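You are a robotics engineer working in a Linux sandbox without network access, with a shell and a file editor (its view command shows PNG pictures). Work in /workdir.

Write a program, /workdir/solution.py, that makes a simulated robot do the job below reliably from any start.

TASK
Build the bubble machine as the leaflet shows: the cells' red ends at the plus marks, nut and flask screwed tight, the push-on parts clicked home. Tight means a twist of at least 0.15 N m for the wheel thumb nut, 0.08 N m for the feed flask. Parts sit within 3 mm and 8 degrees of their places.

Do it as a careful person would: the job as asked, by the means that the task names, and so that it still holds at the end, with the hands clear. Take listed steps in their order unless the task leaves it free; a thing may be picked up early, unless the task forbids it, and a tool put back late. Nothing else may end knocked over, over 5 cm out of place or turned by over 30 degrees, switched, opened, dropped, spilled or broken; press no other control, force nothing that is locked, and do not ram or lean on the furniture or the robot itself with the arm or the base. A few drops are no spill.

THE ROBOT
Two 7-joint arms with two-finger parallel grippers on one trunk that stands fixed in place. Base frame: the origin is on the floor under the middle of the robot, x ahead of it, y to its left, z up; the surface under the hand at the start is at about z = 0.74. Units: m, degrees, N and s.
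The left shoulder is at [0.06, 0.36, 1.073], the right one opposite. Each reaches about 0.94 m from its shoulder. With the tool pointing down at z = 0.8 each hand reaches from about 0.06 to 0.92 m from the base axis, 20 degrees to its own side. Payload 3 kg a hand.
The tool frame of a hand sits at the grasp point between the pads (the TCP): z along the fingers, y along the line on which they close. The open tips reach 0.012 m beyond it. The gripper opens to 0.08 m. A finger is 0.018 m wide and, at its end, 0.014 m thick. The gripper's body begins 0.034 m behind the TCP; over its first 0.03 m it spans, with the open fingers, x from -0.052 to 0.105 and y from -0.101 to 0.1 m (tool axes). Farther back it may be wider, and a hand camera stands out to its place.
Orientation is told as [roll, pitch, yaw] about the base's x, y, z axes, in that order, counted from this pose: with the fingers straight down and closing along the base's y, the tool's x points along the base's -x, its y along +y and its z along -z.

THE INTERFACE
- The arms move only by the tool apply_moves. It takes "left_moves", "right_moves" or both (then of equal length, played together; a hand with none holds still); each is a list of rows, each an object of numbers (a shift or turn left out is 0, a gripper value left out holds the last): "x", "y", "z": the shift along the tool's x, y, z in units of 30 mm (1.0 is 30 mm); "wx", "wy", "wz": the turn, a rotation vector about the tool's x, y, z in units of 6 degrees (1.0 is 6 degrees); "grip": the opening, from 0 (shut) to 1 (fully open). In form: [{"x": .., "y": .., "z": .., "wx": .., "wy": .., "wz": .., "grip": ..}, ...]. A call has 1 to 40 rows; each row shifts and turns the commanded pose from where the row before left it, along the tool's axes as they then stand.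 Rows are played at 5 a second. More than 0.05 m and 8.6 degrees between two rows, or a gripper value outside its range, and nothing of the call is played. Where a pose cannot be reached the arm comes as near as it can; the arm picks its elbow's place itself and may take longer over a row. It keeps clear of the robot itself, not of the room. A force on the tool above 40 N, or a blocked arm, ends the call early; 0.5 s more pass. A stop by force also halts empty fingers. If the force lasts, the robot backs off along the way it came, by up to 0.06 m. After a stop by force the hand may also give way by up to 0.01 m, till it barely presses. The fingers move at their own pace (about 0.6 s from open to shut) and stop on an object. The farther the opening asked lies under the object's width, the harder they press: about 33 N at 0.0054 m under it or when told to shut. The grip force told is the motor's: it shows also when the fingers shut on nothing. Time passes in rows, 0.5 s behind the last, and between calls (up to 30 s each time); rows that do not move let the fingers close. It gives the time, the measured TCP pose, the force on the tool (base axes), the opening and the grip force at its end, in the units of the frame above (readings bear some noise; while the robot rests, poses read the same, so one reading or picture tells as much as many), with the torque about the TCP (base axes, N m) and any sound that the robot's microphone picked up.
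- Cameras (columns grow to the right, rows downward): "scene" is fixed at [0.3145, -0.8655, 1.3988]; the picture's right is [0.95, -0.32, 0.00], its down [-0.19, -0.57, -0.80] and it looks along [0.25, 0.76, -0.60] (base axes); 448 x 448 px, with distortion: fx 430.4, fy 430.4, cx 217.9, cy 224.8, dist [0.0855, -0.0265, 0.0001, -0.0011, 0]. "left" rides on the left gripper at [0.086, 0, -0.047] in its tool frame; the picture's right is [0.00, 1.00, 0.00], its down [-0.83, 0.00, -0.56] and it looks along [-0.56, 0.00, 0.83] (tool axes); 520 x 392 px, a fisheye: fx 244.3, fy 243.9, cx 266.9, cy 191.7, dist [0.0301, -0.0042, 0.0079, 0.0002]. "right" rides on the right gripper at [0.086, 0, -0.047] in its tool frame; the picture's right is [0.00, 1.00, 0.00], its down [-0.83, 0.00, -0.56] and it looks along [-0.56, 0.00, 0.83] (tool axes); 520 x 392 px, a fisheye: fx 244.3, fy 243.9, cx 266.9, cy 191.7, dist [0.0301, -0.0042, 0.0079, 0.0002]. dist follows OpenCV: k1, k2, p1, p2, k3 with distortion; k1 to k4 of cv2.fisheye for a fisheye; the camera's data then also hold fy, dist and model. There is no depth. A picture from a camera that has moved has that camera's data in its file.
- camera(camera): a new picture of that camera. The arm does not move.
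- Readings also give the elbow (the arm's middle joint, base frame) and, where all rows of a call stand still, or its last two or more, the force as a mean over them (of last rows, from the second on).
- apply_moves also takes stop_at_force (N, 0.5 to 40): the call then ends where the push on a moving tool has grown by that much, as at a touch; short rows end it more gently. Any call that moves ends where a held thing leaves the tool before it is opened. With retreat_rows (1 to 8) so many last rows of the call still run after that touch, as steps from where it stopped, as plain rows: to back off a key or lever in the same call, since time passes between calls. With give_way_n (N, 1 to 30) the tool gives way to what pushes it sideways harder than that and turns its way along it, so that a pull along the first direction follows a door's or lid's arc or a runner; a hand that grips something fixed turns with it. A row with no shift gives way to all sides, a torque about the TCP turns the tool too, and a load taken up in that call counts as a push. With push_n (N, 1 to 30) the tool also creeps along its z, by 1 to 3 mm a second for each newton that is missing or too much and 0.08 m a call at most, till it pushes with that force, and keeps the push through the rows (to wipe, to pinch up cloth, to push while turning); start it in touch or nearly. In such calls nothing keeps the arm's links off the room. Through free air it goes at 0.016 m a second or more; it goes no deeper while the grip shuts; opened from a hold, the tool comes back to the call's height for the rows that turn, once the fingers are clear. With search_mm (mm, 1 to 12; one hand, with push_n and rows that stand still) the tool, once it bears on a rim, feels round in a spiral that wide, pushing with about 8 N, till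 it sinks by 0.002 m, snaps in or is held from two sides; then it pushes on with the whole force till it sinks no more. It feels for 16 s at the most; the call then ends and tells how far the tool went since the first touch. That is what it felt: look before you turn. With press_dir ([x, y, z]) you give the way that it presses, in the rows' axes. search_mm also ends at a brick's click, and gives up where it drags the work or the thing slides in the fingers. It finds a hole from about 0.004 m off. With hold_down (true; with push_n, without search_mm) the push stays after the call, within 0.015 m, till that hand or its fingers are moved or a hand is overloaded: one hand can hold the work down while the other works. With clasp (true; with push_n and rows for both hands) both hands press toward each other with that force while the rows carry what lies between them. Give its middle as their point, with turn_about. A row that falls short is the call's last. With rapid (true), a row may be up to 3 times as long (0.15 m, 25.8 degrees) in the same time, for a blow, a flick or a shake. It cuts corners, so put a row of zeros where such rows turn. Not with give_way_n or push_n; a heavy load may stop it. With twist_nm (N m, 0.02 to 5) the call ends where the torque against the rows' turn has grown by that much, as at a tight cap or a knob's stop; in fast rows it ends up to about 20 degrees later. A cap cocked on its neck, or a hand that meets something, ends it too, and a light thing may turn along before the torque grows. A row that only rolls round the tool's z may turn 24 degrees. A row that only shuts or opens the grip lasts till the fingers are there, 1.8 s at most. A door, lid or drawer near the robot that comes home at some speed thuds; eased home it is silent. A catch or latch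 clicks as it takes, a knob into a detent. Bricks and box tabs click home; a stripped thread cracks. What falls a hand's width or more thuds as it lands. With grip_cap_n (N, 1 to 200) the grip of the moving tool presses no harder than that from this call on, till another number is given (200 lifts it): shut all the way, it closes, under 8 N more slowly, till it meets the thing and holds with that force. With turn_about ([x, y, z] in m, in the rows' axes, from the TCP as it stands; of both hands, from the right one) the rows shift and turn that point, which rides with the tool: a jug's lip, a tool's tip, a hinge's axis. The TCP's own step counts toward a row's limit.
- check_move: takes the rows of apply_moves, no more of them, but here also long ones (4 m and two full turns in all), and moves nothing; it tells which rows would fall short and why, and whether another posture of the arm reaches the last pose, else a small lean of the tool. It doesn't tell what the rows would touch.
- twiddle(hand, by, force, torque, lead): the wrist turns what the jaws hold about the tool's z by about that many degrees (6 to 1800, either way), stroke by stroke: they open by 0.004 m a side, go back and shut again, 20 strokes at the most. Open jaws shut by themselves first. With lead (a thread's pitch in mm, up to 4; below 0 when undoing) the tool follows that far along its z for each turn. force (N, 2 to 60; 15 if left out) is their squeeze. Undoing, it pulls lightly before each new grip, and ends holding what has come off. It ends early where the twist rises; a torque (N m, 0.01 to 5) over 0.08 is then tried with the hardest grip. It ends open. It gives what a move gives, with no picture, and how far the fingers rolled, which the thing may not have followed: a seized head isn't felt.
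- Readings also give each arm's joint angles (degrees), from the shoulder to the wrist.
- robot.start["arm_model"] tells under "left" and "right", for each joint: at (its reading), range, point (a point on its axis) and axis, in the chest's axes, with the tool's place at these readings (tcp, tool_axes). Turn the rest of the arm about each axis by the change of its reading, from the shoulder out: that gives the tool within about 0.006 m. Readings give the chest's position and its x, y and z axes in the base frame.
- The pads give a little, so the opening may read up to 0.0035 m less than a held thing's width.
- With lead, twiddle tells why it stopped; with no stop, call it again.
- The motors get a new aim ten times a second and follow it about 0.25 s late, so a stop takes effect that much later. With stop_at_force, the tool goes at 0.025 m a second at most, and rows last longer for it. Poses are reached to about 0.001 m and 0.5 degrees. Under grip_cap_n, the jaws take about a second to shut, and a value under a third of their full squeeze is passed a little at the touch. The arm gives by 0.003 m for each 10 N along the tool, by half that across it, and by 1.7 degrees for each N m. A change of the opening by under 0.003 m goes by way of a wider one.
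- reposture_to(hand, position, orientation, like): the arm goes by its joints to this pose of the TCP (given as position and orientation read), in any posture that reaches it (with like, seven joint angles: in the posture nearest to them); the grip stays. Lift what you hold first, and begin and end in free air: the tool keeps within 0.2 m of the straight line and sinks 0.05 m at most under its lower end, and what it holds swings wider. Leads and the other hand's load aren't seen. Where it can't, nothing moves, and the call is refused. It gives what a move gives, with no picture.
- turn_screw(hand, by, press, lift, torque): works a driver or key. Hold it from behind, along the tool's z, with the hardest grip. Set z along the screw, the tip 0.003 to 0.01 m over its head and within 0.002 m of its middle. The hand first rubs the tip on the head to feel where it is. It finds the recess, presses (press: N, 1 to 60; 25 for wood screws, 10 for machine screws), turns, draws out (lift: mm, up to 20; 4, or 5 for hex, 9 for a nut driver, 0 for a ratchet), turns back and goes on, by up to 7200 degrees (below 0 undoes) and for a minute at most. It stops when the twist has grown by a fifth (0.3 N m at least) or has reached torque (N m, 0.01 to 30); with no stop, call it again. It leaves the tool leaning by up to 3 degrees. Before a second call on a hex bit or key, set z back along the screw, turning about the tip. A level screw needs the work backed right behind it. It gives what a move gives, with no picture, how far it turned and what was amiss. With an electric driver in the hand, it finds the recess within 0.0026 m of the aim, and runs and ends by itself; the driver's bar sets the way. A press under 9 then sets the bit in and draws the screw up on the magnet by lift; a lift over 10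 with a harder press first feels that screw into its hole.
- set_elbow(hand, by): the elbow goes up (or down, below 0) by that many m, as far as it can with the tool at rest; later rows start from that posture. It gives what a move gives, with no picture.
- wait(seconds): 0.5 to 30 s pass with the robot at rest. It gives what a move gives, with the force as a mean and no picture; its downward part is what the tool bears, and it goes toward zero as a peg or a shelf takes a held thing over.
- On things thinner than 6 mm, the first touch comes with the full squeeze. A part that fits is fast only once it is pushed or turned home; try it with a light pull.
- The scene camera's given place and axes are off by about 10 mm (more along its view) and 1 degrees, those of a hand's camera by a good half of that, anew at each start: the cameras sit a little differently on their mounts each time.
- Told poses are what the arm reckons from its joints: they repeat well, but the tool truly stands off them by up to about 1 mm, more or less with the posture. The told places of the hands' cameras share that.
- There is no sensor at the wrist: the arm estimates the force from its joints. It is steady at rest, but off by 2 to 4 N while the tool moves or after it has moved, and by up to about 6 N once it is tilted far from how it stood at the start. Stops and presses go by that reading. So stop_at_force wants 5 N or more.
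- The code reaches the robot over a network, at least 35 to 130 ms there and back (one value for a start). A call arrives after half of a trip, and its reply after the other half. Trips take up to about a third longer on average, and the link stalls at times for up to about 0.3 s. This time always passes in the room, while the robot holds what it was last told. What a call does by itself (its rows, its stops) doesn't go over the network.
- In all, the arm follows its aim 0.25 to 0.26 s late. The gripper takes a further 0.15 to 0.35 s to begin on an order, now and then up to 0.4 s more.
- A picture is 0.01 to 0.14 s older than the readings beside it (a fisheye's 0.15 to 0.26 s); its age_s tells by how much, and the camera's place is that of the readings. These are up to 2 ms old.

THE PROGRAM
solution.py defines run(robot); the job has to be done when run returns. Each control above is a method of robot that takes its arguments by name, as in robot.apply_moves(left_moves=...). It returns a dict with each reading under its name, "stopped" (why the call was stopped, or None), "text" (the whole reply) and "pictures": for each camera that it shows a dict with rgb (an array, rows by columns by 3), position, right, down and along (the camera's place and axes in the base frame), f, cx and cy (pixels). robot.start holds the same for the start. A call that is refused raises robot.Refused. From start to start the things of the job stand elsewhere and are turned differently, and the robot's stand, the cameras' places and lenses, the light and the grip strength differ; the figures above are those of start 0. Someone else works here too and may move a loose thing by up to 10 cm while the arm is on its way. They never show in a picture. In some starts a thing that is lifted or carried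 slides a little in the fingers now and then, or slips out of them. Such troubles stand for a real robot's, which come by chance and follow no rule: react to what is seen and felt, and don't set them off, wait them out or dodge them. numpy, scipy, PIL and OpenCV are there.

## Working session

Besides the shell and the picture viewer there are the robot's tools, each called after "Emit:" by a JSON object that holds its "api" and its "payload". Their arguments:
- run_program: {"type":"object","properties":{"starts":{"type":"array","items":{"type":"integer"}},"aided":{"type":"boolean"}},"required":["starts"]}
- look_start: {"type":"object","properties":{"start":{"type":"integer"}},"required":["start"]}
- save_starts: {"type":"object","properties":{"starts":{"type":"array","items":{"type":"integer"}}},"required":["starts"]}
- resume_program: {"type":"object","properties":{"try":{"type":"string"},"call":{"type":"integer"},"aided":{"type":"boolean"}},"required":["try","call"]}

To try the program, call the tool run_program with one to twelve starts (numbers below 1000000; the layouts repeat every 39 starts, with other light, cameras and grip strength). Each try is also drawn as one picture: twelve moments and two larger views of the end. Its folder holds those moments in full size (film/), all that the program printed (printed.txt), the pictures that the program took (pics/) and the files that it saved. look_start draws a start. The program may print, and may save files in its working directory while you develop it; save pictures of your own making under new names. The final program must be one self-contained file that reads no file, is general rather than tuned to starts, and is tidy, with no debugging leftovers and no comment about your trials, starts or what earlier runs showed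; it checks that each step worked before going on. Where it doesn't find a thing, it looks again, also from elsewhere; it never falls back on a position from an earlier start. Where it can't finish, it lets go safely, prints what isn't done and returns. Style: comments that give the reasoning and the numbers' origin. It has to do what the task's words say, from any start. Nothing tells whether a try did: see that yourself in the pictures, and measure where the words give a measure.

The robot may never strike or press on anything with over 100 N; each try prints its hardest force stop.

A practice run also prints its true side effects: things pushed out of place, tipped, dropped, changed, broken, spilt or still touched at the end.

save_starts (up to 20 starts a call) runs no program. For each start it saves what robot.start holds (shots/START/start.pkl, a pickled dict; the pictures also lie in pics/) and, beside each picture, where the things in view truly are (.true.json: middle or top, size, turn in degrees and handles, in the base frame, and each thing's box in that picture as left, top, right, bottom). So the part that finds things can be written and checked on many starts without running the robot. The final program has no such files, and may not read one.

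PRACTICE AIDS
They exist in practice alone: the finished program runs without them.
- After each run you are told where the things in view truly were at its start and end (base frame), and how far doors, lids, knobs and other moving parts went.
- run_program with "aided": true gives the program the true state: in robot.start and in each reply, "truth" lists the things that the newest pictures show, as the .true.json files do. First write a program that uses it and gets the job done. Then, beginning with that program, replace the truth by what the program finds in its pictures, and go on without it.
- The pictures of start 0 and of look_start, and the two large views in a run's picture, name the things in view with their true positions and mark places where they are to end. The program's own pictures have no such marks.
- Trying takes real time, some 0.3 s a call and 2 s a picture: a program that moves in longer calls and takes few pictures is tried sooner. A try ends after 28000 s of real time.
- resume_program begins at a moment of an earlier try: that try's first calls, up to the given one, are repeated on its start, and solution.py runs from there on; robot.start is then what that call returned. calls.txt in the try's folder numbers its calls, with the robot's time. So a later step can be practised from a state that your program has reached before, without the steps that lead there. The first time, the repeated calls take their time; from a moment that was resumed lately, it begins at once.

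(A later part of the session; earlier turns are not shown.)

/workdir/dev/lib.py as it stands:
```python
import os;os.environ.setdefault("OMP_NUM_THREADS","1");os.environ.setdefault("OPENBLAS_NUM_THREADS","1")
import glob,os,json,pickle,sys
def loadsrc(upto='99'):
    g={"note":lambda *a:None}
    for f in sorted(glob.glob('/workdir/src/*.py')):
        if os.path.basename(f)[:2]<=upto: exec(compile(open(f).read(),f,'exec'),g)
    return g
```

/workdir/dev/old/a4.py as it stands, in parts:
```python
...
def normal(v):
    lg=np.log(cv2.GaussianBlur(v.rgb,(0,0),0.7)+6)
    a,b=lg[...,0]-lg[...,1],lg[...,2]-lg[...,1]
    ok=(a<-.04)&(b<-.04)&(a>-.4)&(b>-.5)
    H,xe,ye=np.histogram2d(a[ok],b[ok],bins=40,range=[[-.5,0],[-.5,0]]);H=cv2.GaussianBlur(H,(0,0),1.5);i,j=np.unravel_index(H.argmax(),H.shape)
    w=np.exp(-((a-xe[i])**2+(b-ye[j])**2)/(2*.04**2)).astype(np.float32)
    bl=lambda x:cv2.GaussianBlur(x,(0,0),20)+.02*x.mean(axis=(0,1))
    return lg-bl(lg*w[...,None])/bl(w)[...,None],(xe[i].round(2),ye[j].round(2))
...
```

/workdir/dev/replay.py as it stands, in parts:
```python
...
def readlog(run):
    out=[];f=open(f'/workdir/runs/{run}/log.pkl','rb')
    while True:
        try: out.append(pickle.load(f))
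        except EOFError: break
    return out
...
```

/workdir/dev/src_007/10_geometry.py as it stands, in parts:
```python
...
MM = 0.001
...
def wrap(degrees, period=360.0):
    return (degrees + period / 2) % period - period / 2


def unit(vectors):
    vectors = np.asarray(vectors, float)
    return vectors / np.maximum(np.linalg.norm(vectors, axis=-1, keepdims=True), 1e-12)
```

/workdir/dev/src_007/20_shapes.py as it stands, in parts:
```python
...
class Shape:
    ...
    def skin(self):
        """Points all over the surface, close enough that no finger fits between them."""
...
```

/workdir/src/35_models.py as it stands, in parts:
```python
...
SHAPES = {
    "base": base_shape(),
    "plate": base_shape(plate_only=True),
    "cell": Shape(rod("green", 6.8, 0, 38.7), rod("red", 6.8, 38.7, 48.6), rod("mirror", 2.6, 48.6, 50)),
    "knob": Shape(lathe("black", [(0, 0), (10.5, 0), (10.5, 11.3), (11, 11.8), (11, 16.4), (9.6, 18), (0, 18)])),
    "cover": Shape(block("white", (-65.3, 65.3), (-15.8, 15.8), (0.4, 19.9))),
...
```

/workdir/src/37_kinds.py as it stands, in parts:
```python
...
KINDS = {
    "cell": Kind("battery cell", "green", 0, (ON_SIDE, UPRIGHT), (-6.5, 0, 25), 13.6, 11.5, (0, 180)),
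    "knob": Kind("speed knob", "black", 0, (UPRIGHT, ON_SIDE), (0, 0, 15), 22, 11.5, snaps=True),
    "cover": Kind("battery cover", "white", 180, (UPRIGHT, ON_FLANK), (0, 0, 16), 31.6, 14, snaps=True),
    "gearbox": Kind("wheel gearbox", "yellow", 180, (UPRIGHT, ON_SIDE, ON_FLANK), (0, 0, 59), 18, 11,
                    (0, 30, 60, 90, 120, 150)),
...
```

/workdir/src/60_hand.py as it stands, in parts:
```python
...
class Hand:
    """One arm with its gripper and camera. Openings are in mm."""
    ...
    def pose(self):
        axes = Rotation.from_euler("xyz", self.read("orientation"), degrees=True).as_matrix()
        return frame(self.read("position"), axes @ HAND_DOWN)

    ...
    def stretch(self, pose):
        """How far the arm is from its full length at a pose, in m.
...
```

```bash
cd /workdir/dev; cat > hull.py <<'E'
from lib import *
globals().update(loadsrc('37'))
from scipy.spatial import ConvexHull
np.set_printoptions(suppress=True,precision=1)
rng=np.random.default_rng(0)
for k in KINDS:
    if k in('stand','rack'): continue
    s=SHAPES[k];P=s.crease_points;com=s.skin.mean(0);H=P[ConvexHull(P).vertices]-com
    # quasi-static settling: descend the height of the centre of mass over directions
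    D=unit(rng.normal(size=(1500,3)))
    for it in range(1500):
        h=D@H.T;v=H[h.argmax(1)];g=v-(v*D).sum(1,keepdims=True)*D;D=unit(D-unit(g)*(.02 if it<1000 else .003))
    ends=[]
    for d in D:
        up=-d;key=np.array([np.degrees(np.arccos(up[2])),0 if not KINDS[k].repeat or abs(up[2])>.995 else wrap(np.degrees(np.arctan2(up[1],up[0])),KINDS[k].repeat)])
        for e in ends:
            if abs(e[0]-key)[0]<4 and abs(wrap(e[0][1]-key[1],KINDS[k].repeat or 360))<12: e[1]+=1;break
        else: ends.append([key,1])
    print(k,'com',com/MM,[(e[0].round().tolist(),round(e[1]/15)) for e in sorted(ends,key=lambda e:-e[1]) if e[1]>10])
E
python hull.py
```

```text
cell com [-0.  -0.  28.5] [([90.0, 0.0], 99), ([0.0, 0.0], 1)]
knob com [-0.  -0.   8.8] [([88.0, 0.0], 62), ([0.0, 0.0], 16), ([180.0, 0.0], 15), ([132.0, 0.0], 7)]
cover com [-0.  -0.  10.1] [([0.0, 0.0], 34), ([90.0, -90.0], 32), ([180.0, 0.0], 31), ([90.0, 0.0], 2)]
gearbox com [ 0.   0.  36.6] [([90.0, -90.0], 59), ([90.0, 0.0], 19), ([107.0, 0.0], 17), ([0.0, 0.0], 5)]
motor com [-0.  -0.  15.3] [([90.0, 0.0], 88), ([0.0, 0.0], 11)]
fan com [-0.   0.   8.5] [([129.0, 16.0], 46), ([0.0, 0.0], 46), ([180.0, 0.0], 7), ([138.0, -18.0], 2)]
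dish com [ 0.  -0.  10.5] [([90.0, 0.0], 41), ([0.0, 0.0], 33), ([180.0, 0.0], 25)]
duct com [-0. -0. 28.] [([90.0, 0.0], 69), ([180.0, 0.0], 16), ([0.0, 0.0], 15)]
wick com [ 0.  -0.  26.6] [([90.0, 0.0], 90), ([0.0, 0.0], 5), ([180.0, 0.0], 5)]
hub com [-0.  -0.   4.5] [([180.0, 0.0], 54), ([0.0, 0.0], 46)]
wand com [20.   0.   4.1] [([169.0, 180.0], 40), ([0.0, 0.0], 39), ([90.0, 79.0], 9), ([90.0, -79.0], 9), ([90.0, 0.0], 3)]
nut com [-0.  -0.   3.9] [([180.0, 0.0], 57), ([0.0, 0.0], 43)]
arm com [31.1 -0.   6.9] [([0.0, 0.0], 33), ([180.0, 0.0], 27), ([90.0, 84.0], 19), ([90.0, -84.0], 19), ([90.0, -0.0], 1)]
flask com [-0.  -0.  33.5] [([90.0, 0.0], 92), ([180.0, 0.0], 6), ([0.0, 0.0], 2)]
```

```bash
cd /workdir/dev; cp -r ../src src_009; cat ed.py; python - <<'E'
from lib import *
globals().update(loadsrc())
from replay import readlog
lg=readlog('009_start23')
class R: start={'pictures':{'right':dict(f=1,fy=1,cx=1,cy=1,dist=[0,0,0,0])}}
for n in (379,380,381,382,384,390,393,460,461,462):
    r=lg[n][2];h=Hand(R,'right',r);print(n,lg[n][0],h.pose[:3,3],r['right_orientation'],round(h.stretch(h.pose),4),r['right_joint angles'])
print(lg[0][2]['arm_model']['right'])
E
```

```text
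def sub(p,a,b,n=1):
    p='/workdir/src/'+p+'.py';s=open(p).read();assert s.count(a)>=1,(p,a);open(p,'w').write(s.replace(a,b) if n==0 else s.replace(a,b,n))
def between(p,a,b,new):
    p='/workdir/src/'+p+'.py';s=open(p).read();i=s.index(a);j=s.index(b,i) if b else len(s);open(p,'w').write(s[:i]+new+s[j:])
379 apply_moves [ 0.3522 -0.3319  0.8928] [0.0, 0.0, 63.3] 0.5113 [-135.4, 32.6, 128.1, 172.3, -43.7, 37.8, -28.7]
380 set_elbow [ 0.3523 -0.3318  0.893 ] [0.1, 0.1, 63.4] 0.5106 [-147.3, 27.5, 143.6, 173.5, -30.3, 33.0, -37.8]
381 apply_moves [ 0.3521 -0.333   0.8115] [0.1, 0.1, 62.9] 0.5069 [-115.5, 1.4, 117.5, 173.8, -10.1, 7.1, -50.8]
382 apply_moves [ 0.3522 -0.3325  0.8598] [0.3, 0.1, 62.9] 0.5124 [-129.7, 22.7, 121.0, 172.2, -45.2, 27.8, -27.7]
384 apply_moves [ 0.352  -0.3317  0.8098] [0.1, 0.1, 62.9] 0.5064 [-91.2, 1.4, 92.6, 173.7, -12.8, 6.7, -48.7]
390 apply_moves [ 0.3513 -0.3325  0.8095] [0.1, -0.4, 63.4] 0.5079 [-90.0, 1.9, 90.6, 173.8, -13.9, 6.3, -48.9]
393 apply_moves [ 0.3512 -0.3318  0.8095] [-0.1, 0.1, 63.0] 0.5077 [-97.3, 1.2, 99.2, 173.9, -11.8, 6.4, -49.3]
460 apply_moves [ 0.3514 -0.332   0.86  ] [0.1, -0.2, 62.9] 0.5143 [-129.4, 23.4, 120.2, 172.4, -46.6, 27.9, -26.8]
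461 set_elbow [ 0.3516 -0.3322  0.8598] [0.1, -0.2, 62.9] 0.5141 [-133.3, 21.4, 125.3, 172.9, -42.0, 26.1, -29.9]
462 apply_moves [ 0.3512 -0.3325  0.7989] [-0.1, 0.3, 63.0] 0.5045 [-128.6, -4.6, 143.4, 172.1, 30.0, 4.9, -78.1]
{'at': [17.89, -11.35, 5.98, 130.02, 1.35, 61.28, 23.1], 'range': [[-164.0, 164.0], [-99.0, 99.0], [-164.0, 164.0], [6.0, 174.0], [-164.0, 164.0], [-33.0, 179.0], [-209.0, 119.0]], 'point': [[0.06, -0.36, 0.0], [0.06, -0.36, 0.0], [0.0008, -0.3791, 0.3098], [0.0747, -0.3462, 0.326], [0.4202, -0.1967, 0.2137], [0.4202, -0.1967, 0.2137], [0.5011, -0.1622, 0.1067]], 'axis': [[0.0, 0.0, 1.0], [-0.3072, 0.9517, 0.0], [-0.1873, -0.0604, 0.9804], [-0.4026, 0.9151, -0.0205], [0.8066, 0.3441, -0.4806], [-0.3924, 0.9198, 0.0001], [-0.0002, 0.0, -1.0]], 'slides': [False, False, False, False, False, False, False], 'tcp': [0.5011, -0.1622, 0.0067], 'tool_axes': [[-1.0, 0.0, 0.0002], [0.0, 1.0, 0.0], [-0.0002, 0.0, -1.0]]}
```

```bash
cd /workdir && wc -l src/* && cat src/00_head* src/10_geometry* src/20_shapes*
```

```text
    9 src/00_head.py
   77 src/10_geometry.py
  155 src/20_shapes.py
   22 src/30_paints.py
   94 src/35_models.py
   90 src/37_kinds.py
  178 src/40_view.py
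  119 src/45_fit.py
  118 src/47_find.py
  160 src/50_bench.py
  161 src/60_hand.py
  250 src/65_plan.py
  362 src/70_fitter.py
 1795 total
import dataclasses
import functools
import itertools
import math

import cv2
import numpy as np
from scipy.spatial import KDTree
from scipy.spatial.transform import Rotation
# ---------------------------------------------------------------- geometry

MM = 0.001
UP = np.array([0.0, 0.0, 1.0])
HAND_DOWN = np.diag([-1.0, 1.0, -1.0])      # the tool's axes at roll = pitch = yaw = 0


def frame(at=(0, 0, 0), axes=None):
    """A pose as a 4 x 4 matrix."""
    pose = np.eye(4)
    pose[:3, 3] = at
    if axes is not None:
        pose[:3, :3] = axes
    return pose


def turn(axis, degrees):
    """The rotation by so many degrees about "x", "y" or "z"."""
    i = "xyz".index(axis)
    j, k = (i + 1) % 3, (i + 2) % 3
    c, s = math.cos(math.radians(degrees)), math.sin(math.radians(degrees))
    matrix = np.eye(3)
    matrix[j, j], matrix[j, k], matrix[k, j], matrix[k, k] = c, -s, s, c
    return matrix


def upright(x, y, z, yaw=0.0):
    return frame((x, y, z), turn("z", yaw))


def inverse(pose):
    return frame(-pose[:3, :3].T @ pose[:3, 3], pose[:3, :3].T)


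def carry(pose, points):
    """Points given in the frame of a pose, told in the frame outside it."""
    return np.asarray(points) @ pose[:3, :3].T + pose[:3, 3]


def shifted(pose, by):
    return frame(pose[:3, 3] + by, pose[:3, :3])


def raised(pose, height):
    return shifted(pose, height * UP)


def nudge(step):
    """The pose for six numbers: a shift and a rotation vector."""
    return frame(step[:3], Rotation.from_rotvec(step[3:6]).as_matrix())


def twist_of(pose):
    return np.r_[pose[:3, 3], Rotation.from_matrix(pose[:3, :3]).as_rotvec()]


def gap(a, b):
    """How far two poses are apart: metres and degrees."""
    cosine = (np.trace(a[:3, :3].T @ b[:3, :3]) - 1) / 2
    return float(np.linalg.norm(a[:3, 3] - b[:3, 3])), math.degrees(math.acos(min(1.0, max(-1.0, cosine))))


def yaw_of(pose):
    return math.degrees(math.atan2(pose[1, 0], pose[0, 0]))


def lean_of(pose):
    return math.degrees(math.acos(min(1.0, max(-1.0, pose[2, 2]))))


def wrap(degrees, period=360.0):
    return (degrees + period / 2) % period - period / 2


def unit(vectors):
    vectors = np.asarray(vectors, float)
    return vectors / np.maximum(np.linalg.norm(vectors, axis=-1, keepdims=True), 1e-12)
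# ---------------------------------------------------------------- shapes

def block(paint, x, y, z, yaw=0.0, roll=0.0):
    """A box, given by its (low, high) spans in mm; it rolls about its own middle and yaws about the origin."""
    spans = np.array([x, y, z], float) * MM
    return dict(paint=paint, half=(spans[:, 1] - spans[:, 0]) / 2,
                middle=turn("z", yaw) @ spans.mean(axis=1), axes=turn("z", yaw) @ turn("x", roll))


def lathe(paint, outline, x=0.0, y=0.0):
    """A turned piece: a closed outline of (radius, height) in mm about an upright axis through x, y."""
    return dict(paint=paint, outline=np.array(outline, float) * MM, axis=np.array([x, y, 0.0]) * MM)


def rod(paint, radius, low, high, x=0.0, y=0.0):
    return lathe(paint, [(0, low), (radius, low), (radius, high), (0, high)], x, y)


def tube(paint, bore, radius, low, high, x=0.0, y=0.0):
    return lathe(paint, [(bore, low), (radius, low), (radius, high), (bore, high)], x, y)


def square_tube(paint, inner, outer, low, high, x=0.0, y=0.0):
    """Four walls; inner and outer are the half widths along x and y."""
    z = (low, high)
    return ([block(paint, sorted((x + s * inner[0], x + s * outer[0])), (y - outer[1], y + outer[1]), z)
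             for s in (-1, 1)]
            + [block(paint, (x - inner[0], x + inner[0]), sorted((y + s * inner[1], y + s * outer[1])), z)
               for s in (-1, 1)])


class Shape:
    """A rigid thing made of boxes and turned pieces: it can be hit by rays and lists its edges."""

    EDGE_STEP = 1.5 * MM        # about 3 px in a close look, so that neighbouring samples are independent

    def __init__(self, *pieces):
        self.boxes = [p for p in pieces if "half" in p]
        self.lathes = [p for p in pieces if "outline" in p]
        # A band is one side of an outline, swept about its axis: x, y, r0, z0, r1, z1.
        bands, self.band_paints = [], []
        for piece in self.lathes:
            for a, b in zip(piece["outline"], np.roll(piece["outline"], -1, axis=0)):
                if a[0] > 0 or b[0] > 0:
                    bands.append([*piece["axis"][:2], *a, *b])
                    self.band_paints.append(piece["paint"])
        self.bands = np.array(bands).reshape(-1, 6)
        self.paints = [p["paint"] for p in self.boxes] + self.band_paints
        self.crease_points, self.crease_ways = self._creases()
        self.low, self.high = self.crease_points.min(axis=0), self.crease_points.max(axis=0)
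        self.middle = (self.low + self.high) / 2
        self.radius = float(np.linalg.norm(self.crease_points - self.middle, axis=1).max()) + MM

    def _spread(self, length):
        count = max(2, int(length / self.EDGE_STEP + 0.37))
        return (np.arange(count) + 0.5) / count

    def _creases(self):
        points, ways = [], []
        for box in self.boxes:
            for i in range(3):
                along = 2 * self._spread(2 * box["half"][i]) - 1
                for signs in itertools.product((-1, 1), repeat=2):
                    local = np.tile(np.insert(np.array(signs, float), i, 0), (len(along), 1))
                    local[:, i] = along
                    points.append(box["middle"] + (local * box["half"]) @ box["axes"].T)
                    ways.append(np.tile(box["axes"][:, i], (len(along), 1)))
        for piece in self.lathes:
            for radius, z in piece["outline"]:
                if radius > 0:
                    a = 2 * np.pi * self._spread(2 * np.pi * radius)
                    points.append(piece["axis"] + np.c_[radius * np.cos(a), radius * np.sin(a), np.full(len(a), z)])
                    ways.append(np.c_[-np.sin(a), np.cos(a), np.zeros(len(a))])
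        return np.concatenate(points), np.concatenate(ways)

    def skin(self):
        """Points all over the surface, close enough that no finger fits between them."""
        step = max(5 * MM, self.radius / 22)

        def line(low, high):
            return np.linspace(low, high, math.ceil(abs(high - low) / step) + 1)

        points = []
        for box in self.boxes:
            grid = np.stack(np.meshgrid(*(line(-half, half) for half in box["half"])), axis=-1).reshape(-1, 3)
            points.append(box["middle"] + grid[(abs(grid) == box["half"]).any(axis=1)] @ box["axes"].T)
        for x, y, r0, z0, r1, z1 in self.bands:
            for share in line(0, math.hypot(r1 - r0, z1 - z0))[:-1] / math.hypot(r1 - r0, z1 - z0):
                radius = r0 + share * (r1 - r0)
                a = np.linspace(0, 2 * np.pi, 4 * math.ceil(radius / (2.5 * MM)) + 2)[:-1]
                points.append(np.c_[x + radius * np.cos(a), y + radius * np.sin(a), np.full(len(a), z0 + share * (z1 - z0))])
        return np.concatenate(points)

    def edges(self, eye):
        """Points and directions of all creases, and of the round sides' outlines as seen from the eye."""
        points, ways = [self.crease_points], [self.crease_ways]
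        for x, y, r0, z0, r1, z1 in self.bands:
            if abs(z1 - z0) < MM:
                continue
            away = math.hypot(eye[0] - x, eye[1] - y)
            radius_at_eye = r0 + (r1 - r0) * (eye[2] - z0) / (z1 - z0)
            if away <= abs(radius_at_eye):
                continue
            share = self._spread(abs(z1 - z0))[:, None]
            for side in (-1, 1):
                a = math.atan2(eye[1] - y, eye[0] - x) + side * math.acos(radius_at_eye / away)
                start = np.array([x + r0 * math.cos(a), y + r0 * math.sin(a), z0])
                end = np.array([x + r1 * math.cos(a), y + r1 * math.sin(a), z1])
                points.append(start + share * (end - start))
                ways.append(np.tile(unit(end - start), (len(share), 1)))
        return np.concatenate(points), np.concatenate(ways)

    def cast(self, eye, rays):
        """For unit rays from the eye: the distance to the first hit, the piece hit and its normal."""
        depth, piece, normal = np.full(len(rays), np.inf), np.full(len(rays), -1), np.zeros((len(rays), 3))

        def aimed_at(middle, radius):
            to = middle - eye
            return np.flatnonzero(rays @ to >= math.sqrt(to @ to - radius ** 2) if to @ to > radius ** 2
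                                  else np.ones(len(rays), bool))

        def keep(which, t, index, normals):
            nearer = (t > 0) & (t < depth[which])
            depth[which[nearer]], piece[which[nearer]], normal[which[nearer]] = t[nearer], index, normals[nearer]

        with np.errstate(divide="ignore", invalid="ignore"):
            for index, box in enumerate(self.boxes):
                which = aimed_at(box["middle"], np.linalg.norm(box["half"]))
                if len(which):
                    start, way = (eye - box["middle"]) @ box["axes"], rays[which] @ box["axes"]
                    a, b = (-box["half"] - start) / way, (box["half"] - start) / way
                    enter, leave = np.minimum(a, b), np.maximum(a, b).min(axis=1)
                    keep(which, np.where(enter.max(axis=1) < leave, enter.max(axis=1), -1), index,
                         box["axes"].T[enter.argmax(axis=1)])
            for index, (x, y, r0, z0, r1, z1) in enumerate(self.bands, len(self.boxes)):
                which = aimed_at(np.array([x, y, (z0 + z1) / 2]), math.hypot(max(r0, r1), (z1 - z0) / 2))
                if not len(which):
                    continue
                start, way = eye - (x, y, z0), rays[which]
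                if z0 == z1:
                    t = -start[2] / way[:, 2]
                    r = np.hypot(start[0] + t * way[:, 0], start[1] + t * way[:, 1])
                    keep(which, np.where((r - r0) * (r - r1) <= 0, t, -1), index, np.tile(UP, (len(which), 1)))
                    continue
                slope = (r1 - r0) / (z1 - z0)
                r = r0 + slope * start[2]
                a = way[:, 0] ** 2 + way[:, 1] ** 2 - (slope * way[:, 2]) ** 2
                b = way[:, :2] @ start[:2] - r * slope * way[:, 2]
                root = np.sqrt(b * b - a * (start[:2] @ start[:2] - r * r))
                for t in ((-b - root) / a, (-b + root) / a):
                    hit = start + t[:, None] * way
                    keep(which, np.where(hit[:, 2] * (hit[:, 2] - (z1 - z0)) <= 0, t, -1), index,
                         unit(np.c_[unit(hit[:, :2]), np.full(len(t), -slope)]))
        return depth, piece, normal
```

```bash
cd /workdir && cat src/30_paints* src/35_models* src/37_kinds*
```

```text
# Colours as the logarithm of red, green and blue over those of the table top, read off the parts' upper faces; then
# by how much a face may be darker and lighter than that.
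PAINTS = {
    "table": (0.0, 0.0, 0.0, 1.0, 0.6),
    "black": (-0.53, -0.64, -0.5, 1.0, 0.25),
    "blue": (-0.98, -0.47, 0.22, 1.2, 0.35),
    "green": (-0.45, 0.1, -0.31, 0.65, 0.35),
    "grey": (-0.08, -0.18, -0.01, 0.9, 0.35),
    "label": (0.52, 0.44, 0.64, 0.6, 0.35),
    "mirror": (-0.42, -0.44, -0.42, 0.5, 0.2),        # bright metal that shows the table
    "olive": (-0.15, 0.14, -0.41, 0.95, 0.3),
    "orange": (0.43, -0.31, -0.87, 0.8, 0.4),
    "pink": (0.46, -0.12, 0.19, 0.95, 0.3),
    "purple": (-0.02, -0.48, 0.35, 0.8, 0.3),
    "red": (0.45, -0.8, -0.79, 0.85, 0.45),
    "sky": (0.32, 0.41, 0.73, 0.5, 0.3),
    "steel": (0.14, 0.04, 0.2, 0.6, 0.8),
    "teal": (-1.0, -0.15, -0.03, 1.2, 0.35),
    "white": (0.62, 0.48, 0.59, 0.65, 0.45),
    "wood": (0.3, -0.08, -0.32, 1.0, 0.35),
    "yellow": (0.58, 0.28, -0.9, 0.75, 0.4),
}
# ---------------------------------------------------------------- the kit
# Sizes are in mm, measured by fitting these models to close pictures; rounded corners make some look a little under
# size. A part's frame sits in the middle of its underside, or under its socket. The base's x runs toward the post;
# the wheel's row and the cells' row lie along it.

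DECK = 20.0                                 # the top of the base's plate
WHEEL_ROW, CELL_ROW = 25.1, -42.8
MOTOR_AT, GEARBOX_AT, DISH_AT, POST_AT, KNOB_AT = -86.6, -11.5, 63.5, 115.5, -109.6
CELLS_AT = (-44.7, 21.5)
PIN_CIRCLE = 32.0                           # the radius on which the hub's six pins stand
RACK_TOP = 6.0
CUP_AT = POST_AT - DISH_AT                  # the arm reaches from the post to over the wick


def base_shape(plate_only=False):
    top = 19.2
    pieces = [block("purple", (-133, 133), (-69.4, 69.4), (3.5, top))]
    if plate_only:
        return Shape(*pieces)
    pieces += [block("purple", (POST_AT - 7.9, POST_AT + 7.9), (WHEEL_ROW - 7.9, WHEEL_ROW + 7.9), (top, 91.4)),
               block("purple", (POST_AT - 4, POST_AT + 4), (WHEEL_ROW - 4, WHEEL_ROW + 4), (91.4, 104)),
               tube("purple", 12.9, 15.8, top, 31.2, MOTOR_AT, WHEEL_ROW),
               tube("purple", 21, 24.55, top, 27.2, MOTOR_AT, WHEEL_ROW),
               tube("purple", 27.1, 29.45, top, 25.2, DISH_AT, WHEEL_ROW),
               *square_tube("purple", (18.6, 12.6), (21.35, 15.35), top, 31, GEARBOX_AT, WHEEL_ROW),
               rod("steel", 3, top, 31.3, KNOB_AT, CELL_ROW)]
    ink = (top, top + 0.1)
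    for x in CELLS_AT:
        pieces.append(block("white", (x + 16.8, x + 19.2), (-68.5, -58.5), ink))        # the upright of the plus
        for s in (-1, 1):
            pieces.append(block("white", (x + s * 18 - 5, x + s * 18 + 5), (-64.7, -62.3), ink))
            pieces.append(block("purple", sorted((x + s * 26, x + s * 28.3)), (CELL_ROW - 12.45, CELL_ROW + 12.45),
                                (top, 31.4)))
            pieces += [block("purple", sorted((x + s * 17, x + s * 23)),
                             sorted((CELL_ROW + t * 7.85, CELL_ROW + t * 10.15)), (top, 26.6)) for t in (-1, 1)]
    return Shape(*pieces)


def bossed_disc(paint, bore, radius, thickness, boss, height):
    return lathe(paint, [(bore, 0), (radius, 0), (radius, thickness), (boss, thickness), (boss, height), (bore, height)])


SHAPES = {
    "base": base_shape(),
    "plate": base_shape(plate_only=True),
    "cell": Shape(rod("green", 6.8, 0, 38.7), rod("red", 6.8, 38.7, 48.6), rod("mirror", 2.6, 48.6, 50)),
    "knob": Shape(lathe("black", [(0, 0), (10.5, 0), (10.5, 11.3), (11, 11.8), (11, 16.4), (9.6, 18), (0, 18)])),
    "cover": Shape(block("white", (-65.3, 65.3), (-15.8, 15.8), (0.4, 19.9))),
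    "gearbox": Shape(block("yellow", (-18.1, 18.1), (-12.05, 12.05), (0.5, 39.7)), rod("white", 9.1, 39.7, 57.8),
                     rod("mirror", 4, 57.8, 75.8), rod("mirror", 3, 75.8, 91)),
    "motor": Shape(rod("black", 12, 1, 4.8), rod("mirror", 12, 4.8, 25), rod("steel", 11.8, 25, 25.4),
                   rod("steel", 2, 25.4, 38)),
    "fan": Shape(rod("orange", 7.6, 0, 23.5),
                 *[block("orange", (7, 22), (-7.5, 7.5), (5.8, 6.4), yaw=72 * k, roll=29.6) for k in range(5)]),
    "dish": Shape(lathe("blue", [(0, 0.8), (26.1, 0.8), (26.1, 25.7), (23.1, 25.7), (23.1, 4), (17.3, 4), (17.3, 13.3),
                                 (13.5, 13.3), (13.5, 4), (0, 4)])),
    "duct": Shape(rod("teal", 28.5, 0.3, 55.7)),
    "wick": Shape(rod("olive", 13, 1.7, 51.6)),
    "hub": Shape(bossed_disc("white", 4.1, 41.05, 3.5, 10.9, 17.8),
                 *[block("white", (PIN_CIRCLE - 3.05, PIN_CIRCLE + 3.05), (-3.05, 3.05), (3.5, 15.7), yaw=60 * k)
                   for k in range(6)]),
    "wand": Shape(*square_tube("pink", (3.4, 3.4), (7, 7), 0, 13.9), block("pink", (7, 26.9), (-2.9, 2.9), (0, 3.2)),
                  tube("pink", 12, 16.8, 0, 3.1, 43.4)),
    "nut": Shape(bossed_disc("red", 2.5, 29.65, 2.05, 13.55, 16.85)),
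    "arm": Shape(*square_tube("grey", (4.4, 4.4), (8.9, 8.9), 0, 15.8), block("grey", (8.9, 38), (-5.8, 5.8), (0, 7.7)),
                 lathe("grey", [(2, 0), (14.7, 0), (14.7, 16), (10.5, 16), (10.5, 4), (2, 4)], CUP_AT)),
    # The label goes only part of the way round, so it is left out.
    "flask": Shape(rod("yellow", 9, 0, 15.3),
                   lathe("sky", [(0, 15.3), (10, 15.3), (15, 21), (17, 24), (17, 58.5), (15.5, 60), (0, 60)])),
    "stand": Shape(block("wood", (-28, 28), (-28, 28), (0, 18))),
    "rack": Shape(block("wood", (-40, 40), (-35, 35), (0, RACK_TOP)),
                  *[block("wood", (x - 1.5, x + 1.5), (y - 3, y + 3), (RACK_TOP, 10))
                    for x in (-32, -14, 14, 32) for y in (-20, 20)]),
    # An A3 sheet that leans back by 24 degrees; its frame sits under the middle of its foot, with y to the back.
    "leaflet": Shape(block("white", (-217.5, 217.5), (62, 64), (-13.4, 296.6), roll=-24)),
}


@functools.cache
def gripper_shape(opening):
    """The gripper in the tool's frame, at an opening in mm, a little larger than pictures and touch show it."""
    pieces = [block("white", (-23, 23), (-104, 104), (-66, -34)), block("white", (-32, 32), (-104, 104), (-105, -66)),
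              block("black", (-53, -28), (-17, 17), (-80, -44))]
    for s in (-1, 1):
        for paint, half, inner, outer, z in (("black", 9.5, 0, 14.5, (-10, 12)), ("white", 10, 4, 19, (-10, -2)),
                                             ("white", 11, 4, 27, (-34, -10))):
            pieces.append(block(paint, (-half, half), sorted((s * (opening / 2 + inner), s * (opening / 2 + outer))), z))
    return Shape(*pieces)


def fingertip_shape(opening):
    """The faces of the fingertips that the camera sees: a black pad on a white backing, at an opening in mm."""
    return Shape(*[block(paint, (8, 9), sorted((s * (opening / 2 + inner), s * (opening / 2 + outer))), (-9, 9.8))
                   for s in (-1, 1) for paint, inner, outer in (("black", 0, 9.8), ("white", 9.8, 14.3))])
@dataclasses.dataclass(frozen=True)
class Kind:
    """What the robot knows of one sort of part. Lengths are in mm, in the part's frame."""

    name: str
    paint: str                  # the paint to look for first
    repeat: int                 # it looks and fits the same after this turn about its z; 0 for a round part
    rests: tuple                # the ways it may lie, as turns from upright; it is mounted the first way
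    grip: tuple = (0, 0, 0)     # where the TCP goes to mount it
    width: float = 0.0          # what the fingers then close on
    depth: float = 0.0          # how far it slides home from where it may first touch the machine
    across: tuple = (0,)        # the yaws of the tool that suit the grip, apart from the part's own repeats
    snaps: bool = False         # whether it is a push-on part that clicks home
    torque: float = 0.0         # N m to screw it tight: a third more than the task asks
    squeeze: float = 30.0       # N


UPRIGHT, ON_SIDE, ON_FLANK, UPSIDE_DOWN = ("y", 0), ("y", 90), ("x", 90), ("y", 180)
# The fingertips reach 12 mm beyond the TCP, so each grip is high enough for them to clear what lies below.
KINDS = {
    "cell": Kind("battery cell", "green", 0, (ON_SIDE, UPRIGHT), (-6.5, 0, 25), 13.6, 11.5, (0, 180)),
    "knob": Kind("speed knob", "black", 0, (UPRIGHT, ON_SIDE), (0, 0, 15), 22, 11.5, snaps=True),
    "cover": Kind("battery cover", "white", 180, (UPRIGHT, ON_FLANK), (0, 0, 16), 31.6, 14, snaps=True),
    "gearbox": Kind("wheel gearbox", "yellow", 180, (UPRIGHT, ON_SIDE, ON_FLANK), (0, 0, 59), 18, 11,
                    (0, 30, 60, 90, 120, 150)),
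    "motor": Kind("fan motor", "steel", 0, (UPRIGHT, ON_SIDE), (0, 0, 26), 24, 11.5, snaps=True),
    "fan": Kind("fan", "orange", 72, (UPRIGHT, ("y", 122)), (0, 0, 25.5), 15.4, 12, (0, 18, 36, 54), snaps=True),
    "dish": Kind("drip dish", "blue", 0, (UPRIGHT, UPSIDE_DOWN, ON_SIDE), (0, 0, 24), 52, 5.5),
    "duct": Kind("air duct", "teal", 0, (UPRIGHT, ON_SIDE), (0, 0, 50), 57, 50, snaps=True),
    "wick": Kind("foam wick", "olive", 0, (UPRIGHT, ON_SIDE), (0, 0, 48), 26, 9.5, squeeze=15),
    "hub": Kind("wheel hub", "white", 60, (UPRIGHT, UPSIDE_DOWN), (0, 0, 19), 21.8, 33),
    "wand": Kind("bubble wand", "pink", 360, (UPRIGHT, ("y", 169), ("x", 50), ("x", -50)), (2, 0, 14), 14, 13, (0, 180)),
    "nut": Kind("wheel thumb nut", "red", 0, (UPRIGHT, UPSIDE_DOWN, ("y", 138)), (0, 0, 17.5), 27, 15, torque=0.2),
    "arm": Kind("feed arm", "grey", 360, (UPRIGHT, UPSIDE_DOWN, ON_FLANK, ("x", -90)), (0, 0, 14.5), 17.8, 12, (0, 180),
                snaps=True),
    "flask": Kind("feed flask", "sky", 0, (UPRIGHT, ON_SIDE, UPSIDE_DOWN), (0, 0, 50), 34, 12, torque=0.11),
    "stand": Kind("flask stand", "wood", 90, (UPRIGHT,)),
    "rack": Kind("cell rack", "wood", 180, (UPRIGHT,)),
}


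def resting(kind, way, x, y, yaw):
    """The pose of a thing that lies on the table in one of its ways, with its middle over x, y."""
    shape, tipped = SHAPES[kind], frame(axes=turn(*way))
    middle = carry(tipped, shape.middle)
    lowest = 0 if way == UPRIGHT else carry(tipped, shape.crease_points)[:, 2].min()
    return upright(x, y, TABLE_Z, yaw) @ shifted(tipped, -np.array([middle[0], middle[1], lowest]))


def resting_poses(kind, ways, x, y):
    """All the poses that it may have there, 12 degrees apart."""
    return [resting(kind, way, x, y, yaw) for way in ways
            for yaw in range(0, (KINDS[kind].repeat or 1) if way in (UPRIGHT, UPSIDE_DOWN) else 360, 12)]


def settled(kind, pose):
    """A fitted pose without what pictures can't tell: a lean of a few degrees, a mm of height, a round part's roll."""
    lean, shape = lean_of(pose), SHAPES[kind]
    if lean < 6:
        height = pose[2, 3] - TABLE_Z
        return upright(*pose[:2, 3], TABLE_Z + (height if height > 2.5 * MM else 0), yaw_of(pose))
    if KINDS[kind].repeat or lean > 174:
        return pose
    middle, bearing = carry(pose, shape.middle), math.degrees(math.atan2(pose[1, 2], pose[0, 2]))
    if kind == "cell" and abs(lean - 90) < 3:
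        level = resting(kind, ON_SIDE, *middle[:2], bearing)
        return raised(level, RACK_TOP * MM if middle[2] - level[2, 3] > RACK_TOP / 2 * MM else 0)
    return frame(middle, turn("z", bearing) @ turn("y", lean)) @ frame(-shape.middle)


def mounting_plan():
    """The leaflet's steps in their order: the sort of part, what it goes on, and the seats there that take one each."""
    def seat(x, y, z, yaw=0.0):
        return upright(x * MM, y * MM, z * MM, yaw)

    # A cell's z points to its red end, and the plus marks are at the post's side.
    return [("cell", "base", [seat(x - 25, CELL_ROW, DECK + 7) @ frame(axes=turn(*ON_SIDE)) for x in CELLS_AT]),
            ("knob", "base", [seat(KNOB_AT, CELL_ROW, DECK)]),
            ("cover", "base", [seat(np.mean(CELLS_AT), CELL_ROW, DECK)]),
            ("gearbox", "base", [seat(GEARBOX_AT, WHEEL_ROW, DECK)]),
            ("motor", "base", [seat(MOTOR_AT, WHEEL_ROW, DECK)]),
            ("fan", "base", [seat(MOTOR_AT, WHEEL_ROW, DECK + 26)]),
            ("dish", "base", [seat(DISH_AT, WHEEL_ROW, DECK)]),
            ("duct", "base", [seat(MOTOR_AT, WHEEL_ROW, DECK)]),
            ("wick", "dish", [seat(0, 0, 4)]),
            ("hub", "gearbox", [seat(0, 0, 58)]),
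            ("wand", "hub", [seat(0, 0, 3.5, 60 * k) @ seat(PIN_CIRCLE, 0, 0) for k in range(6)]),
            ("nut", "hub", [seat(0, 0, 18)]),
            ("arm", "base", [seat(POST_AT, WHEEL_ROW, 92, 180)]),
            ("flask", "arm", [seat(CUP_AT, 0, 4)])]
```

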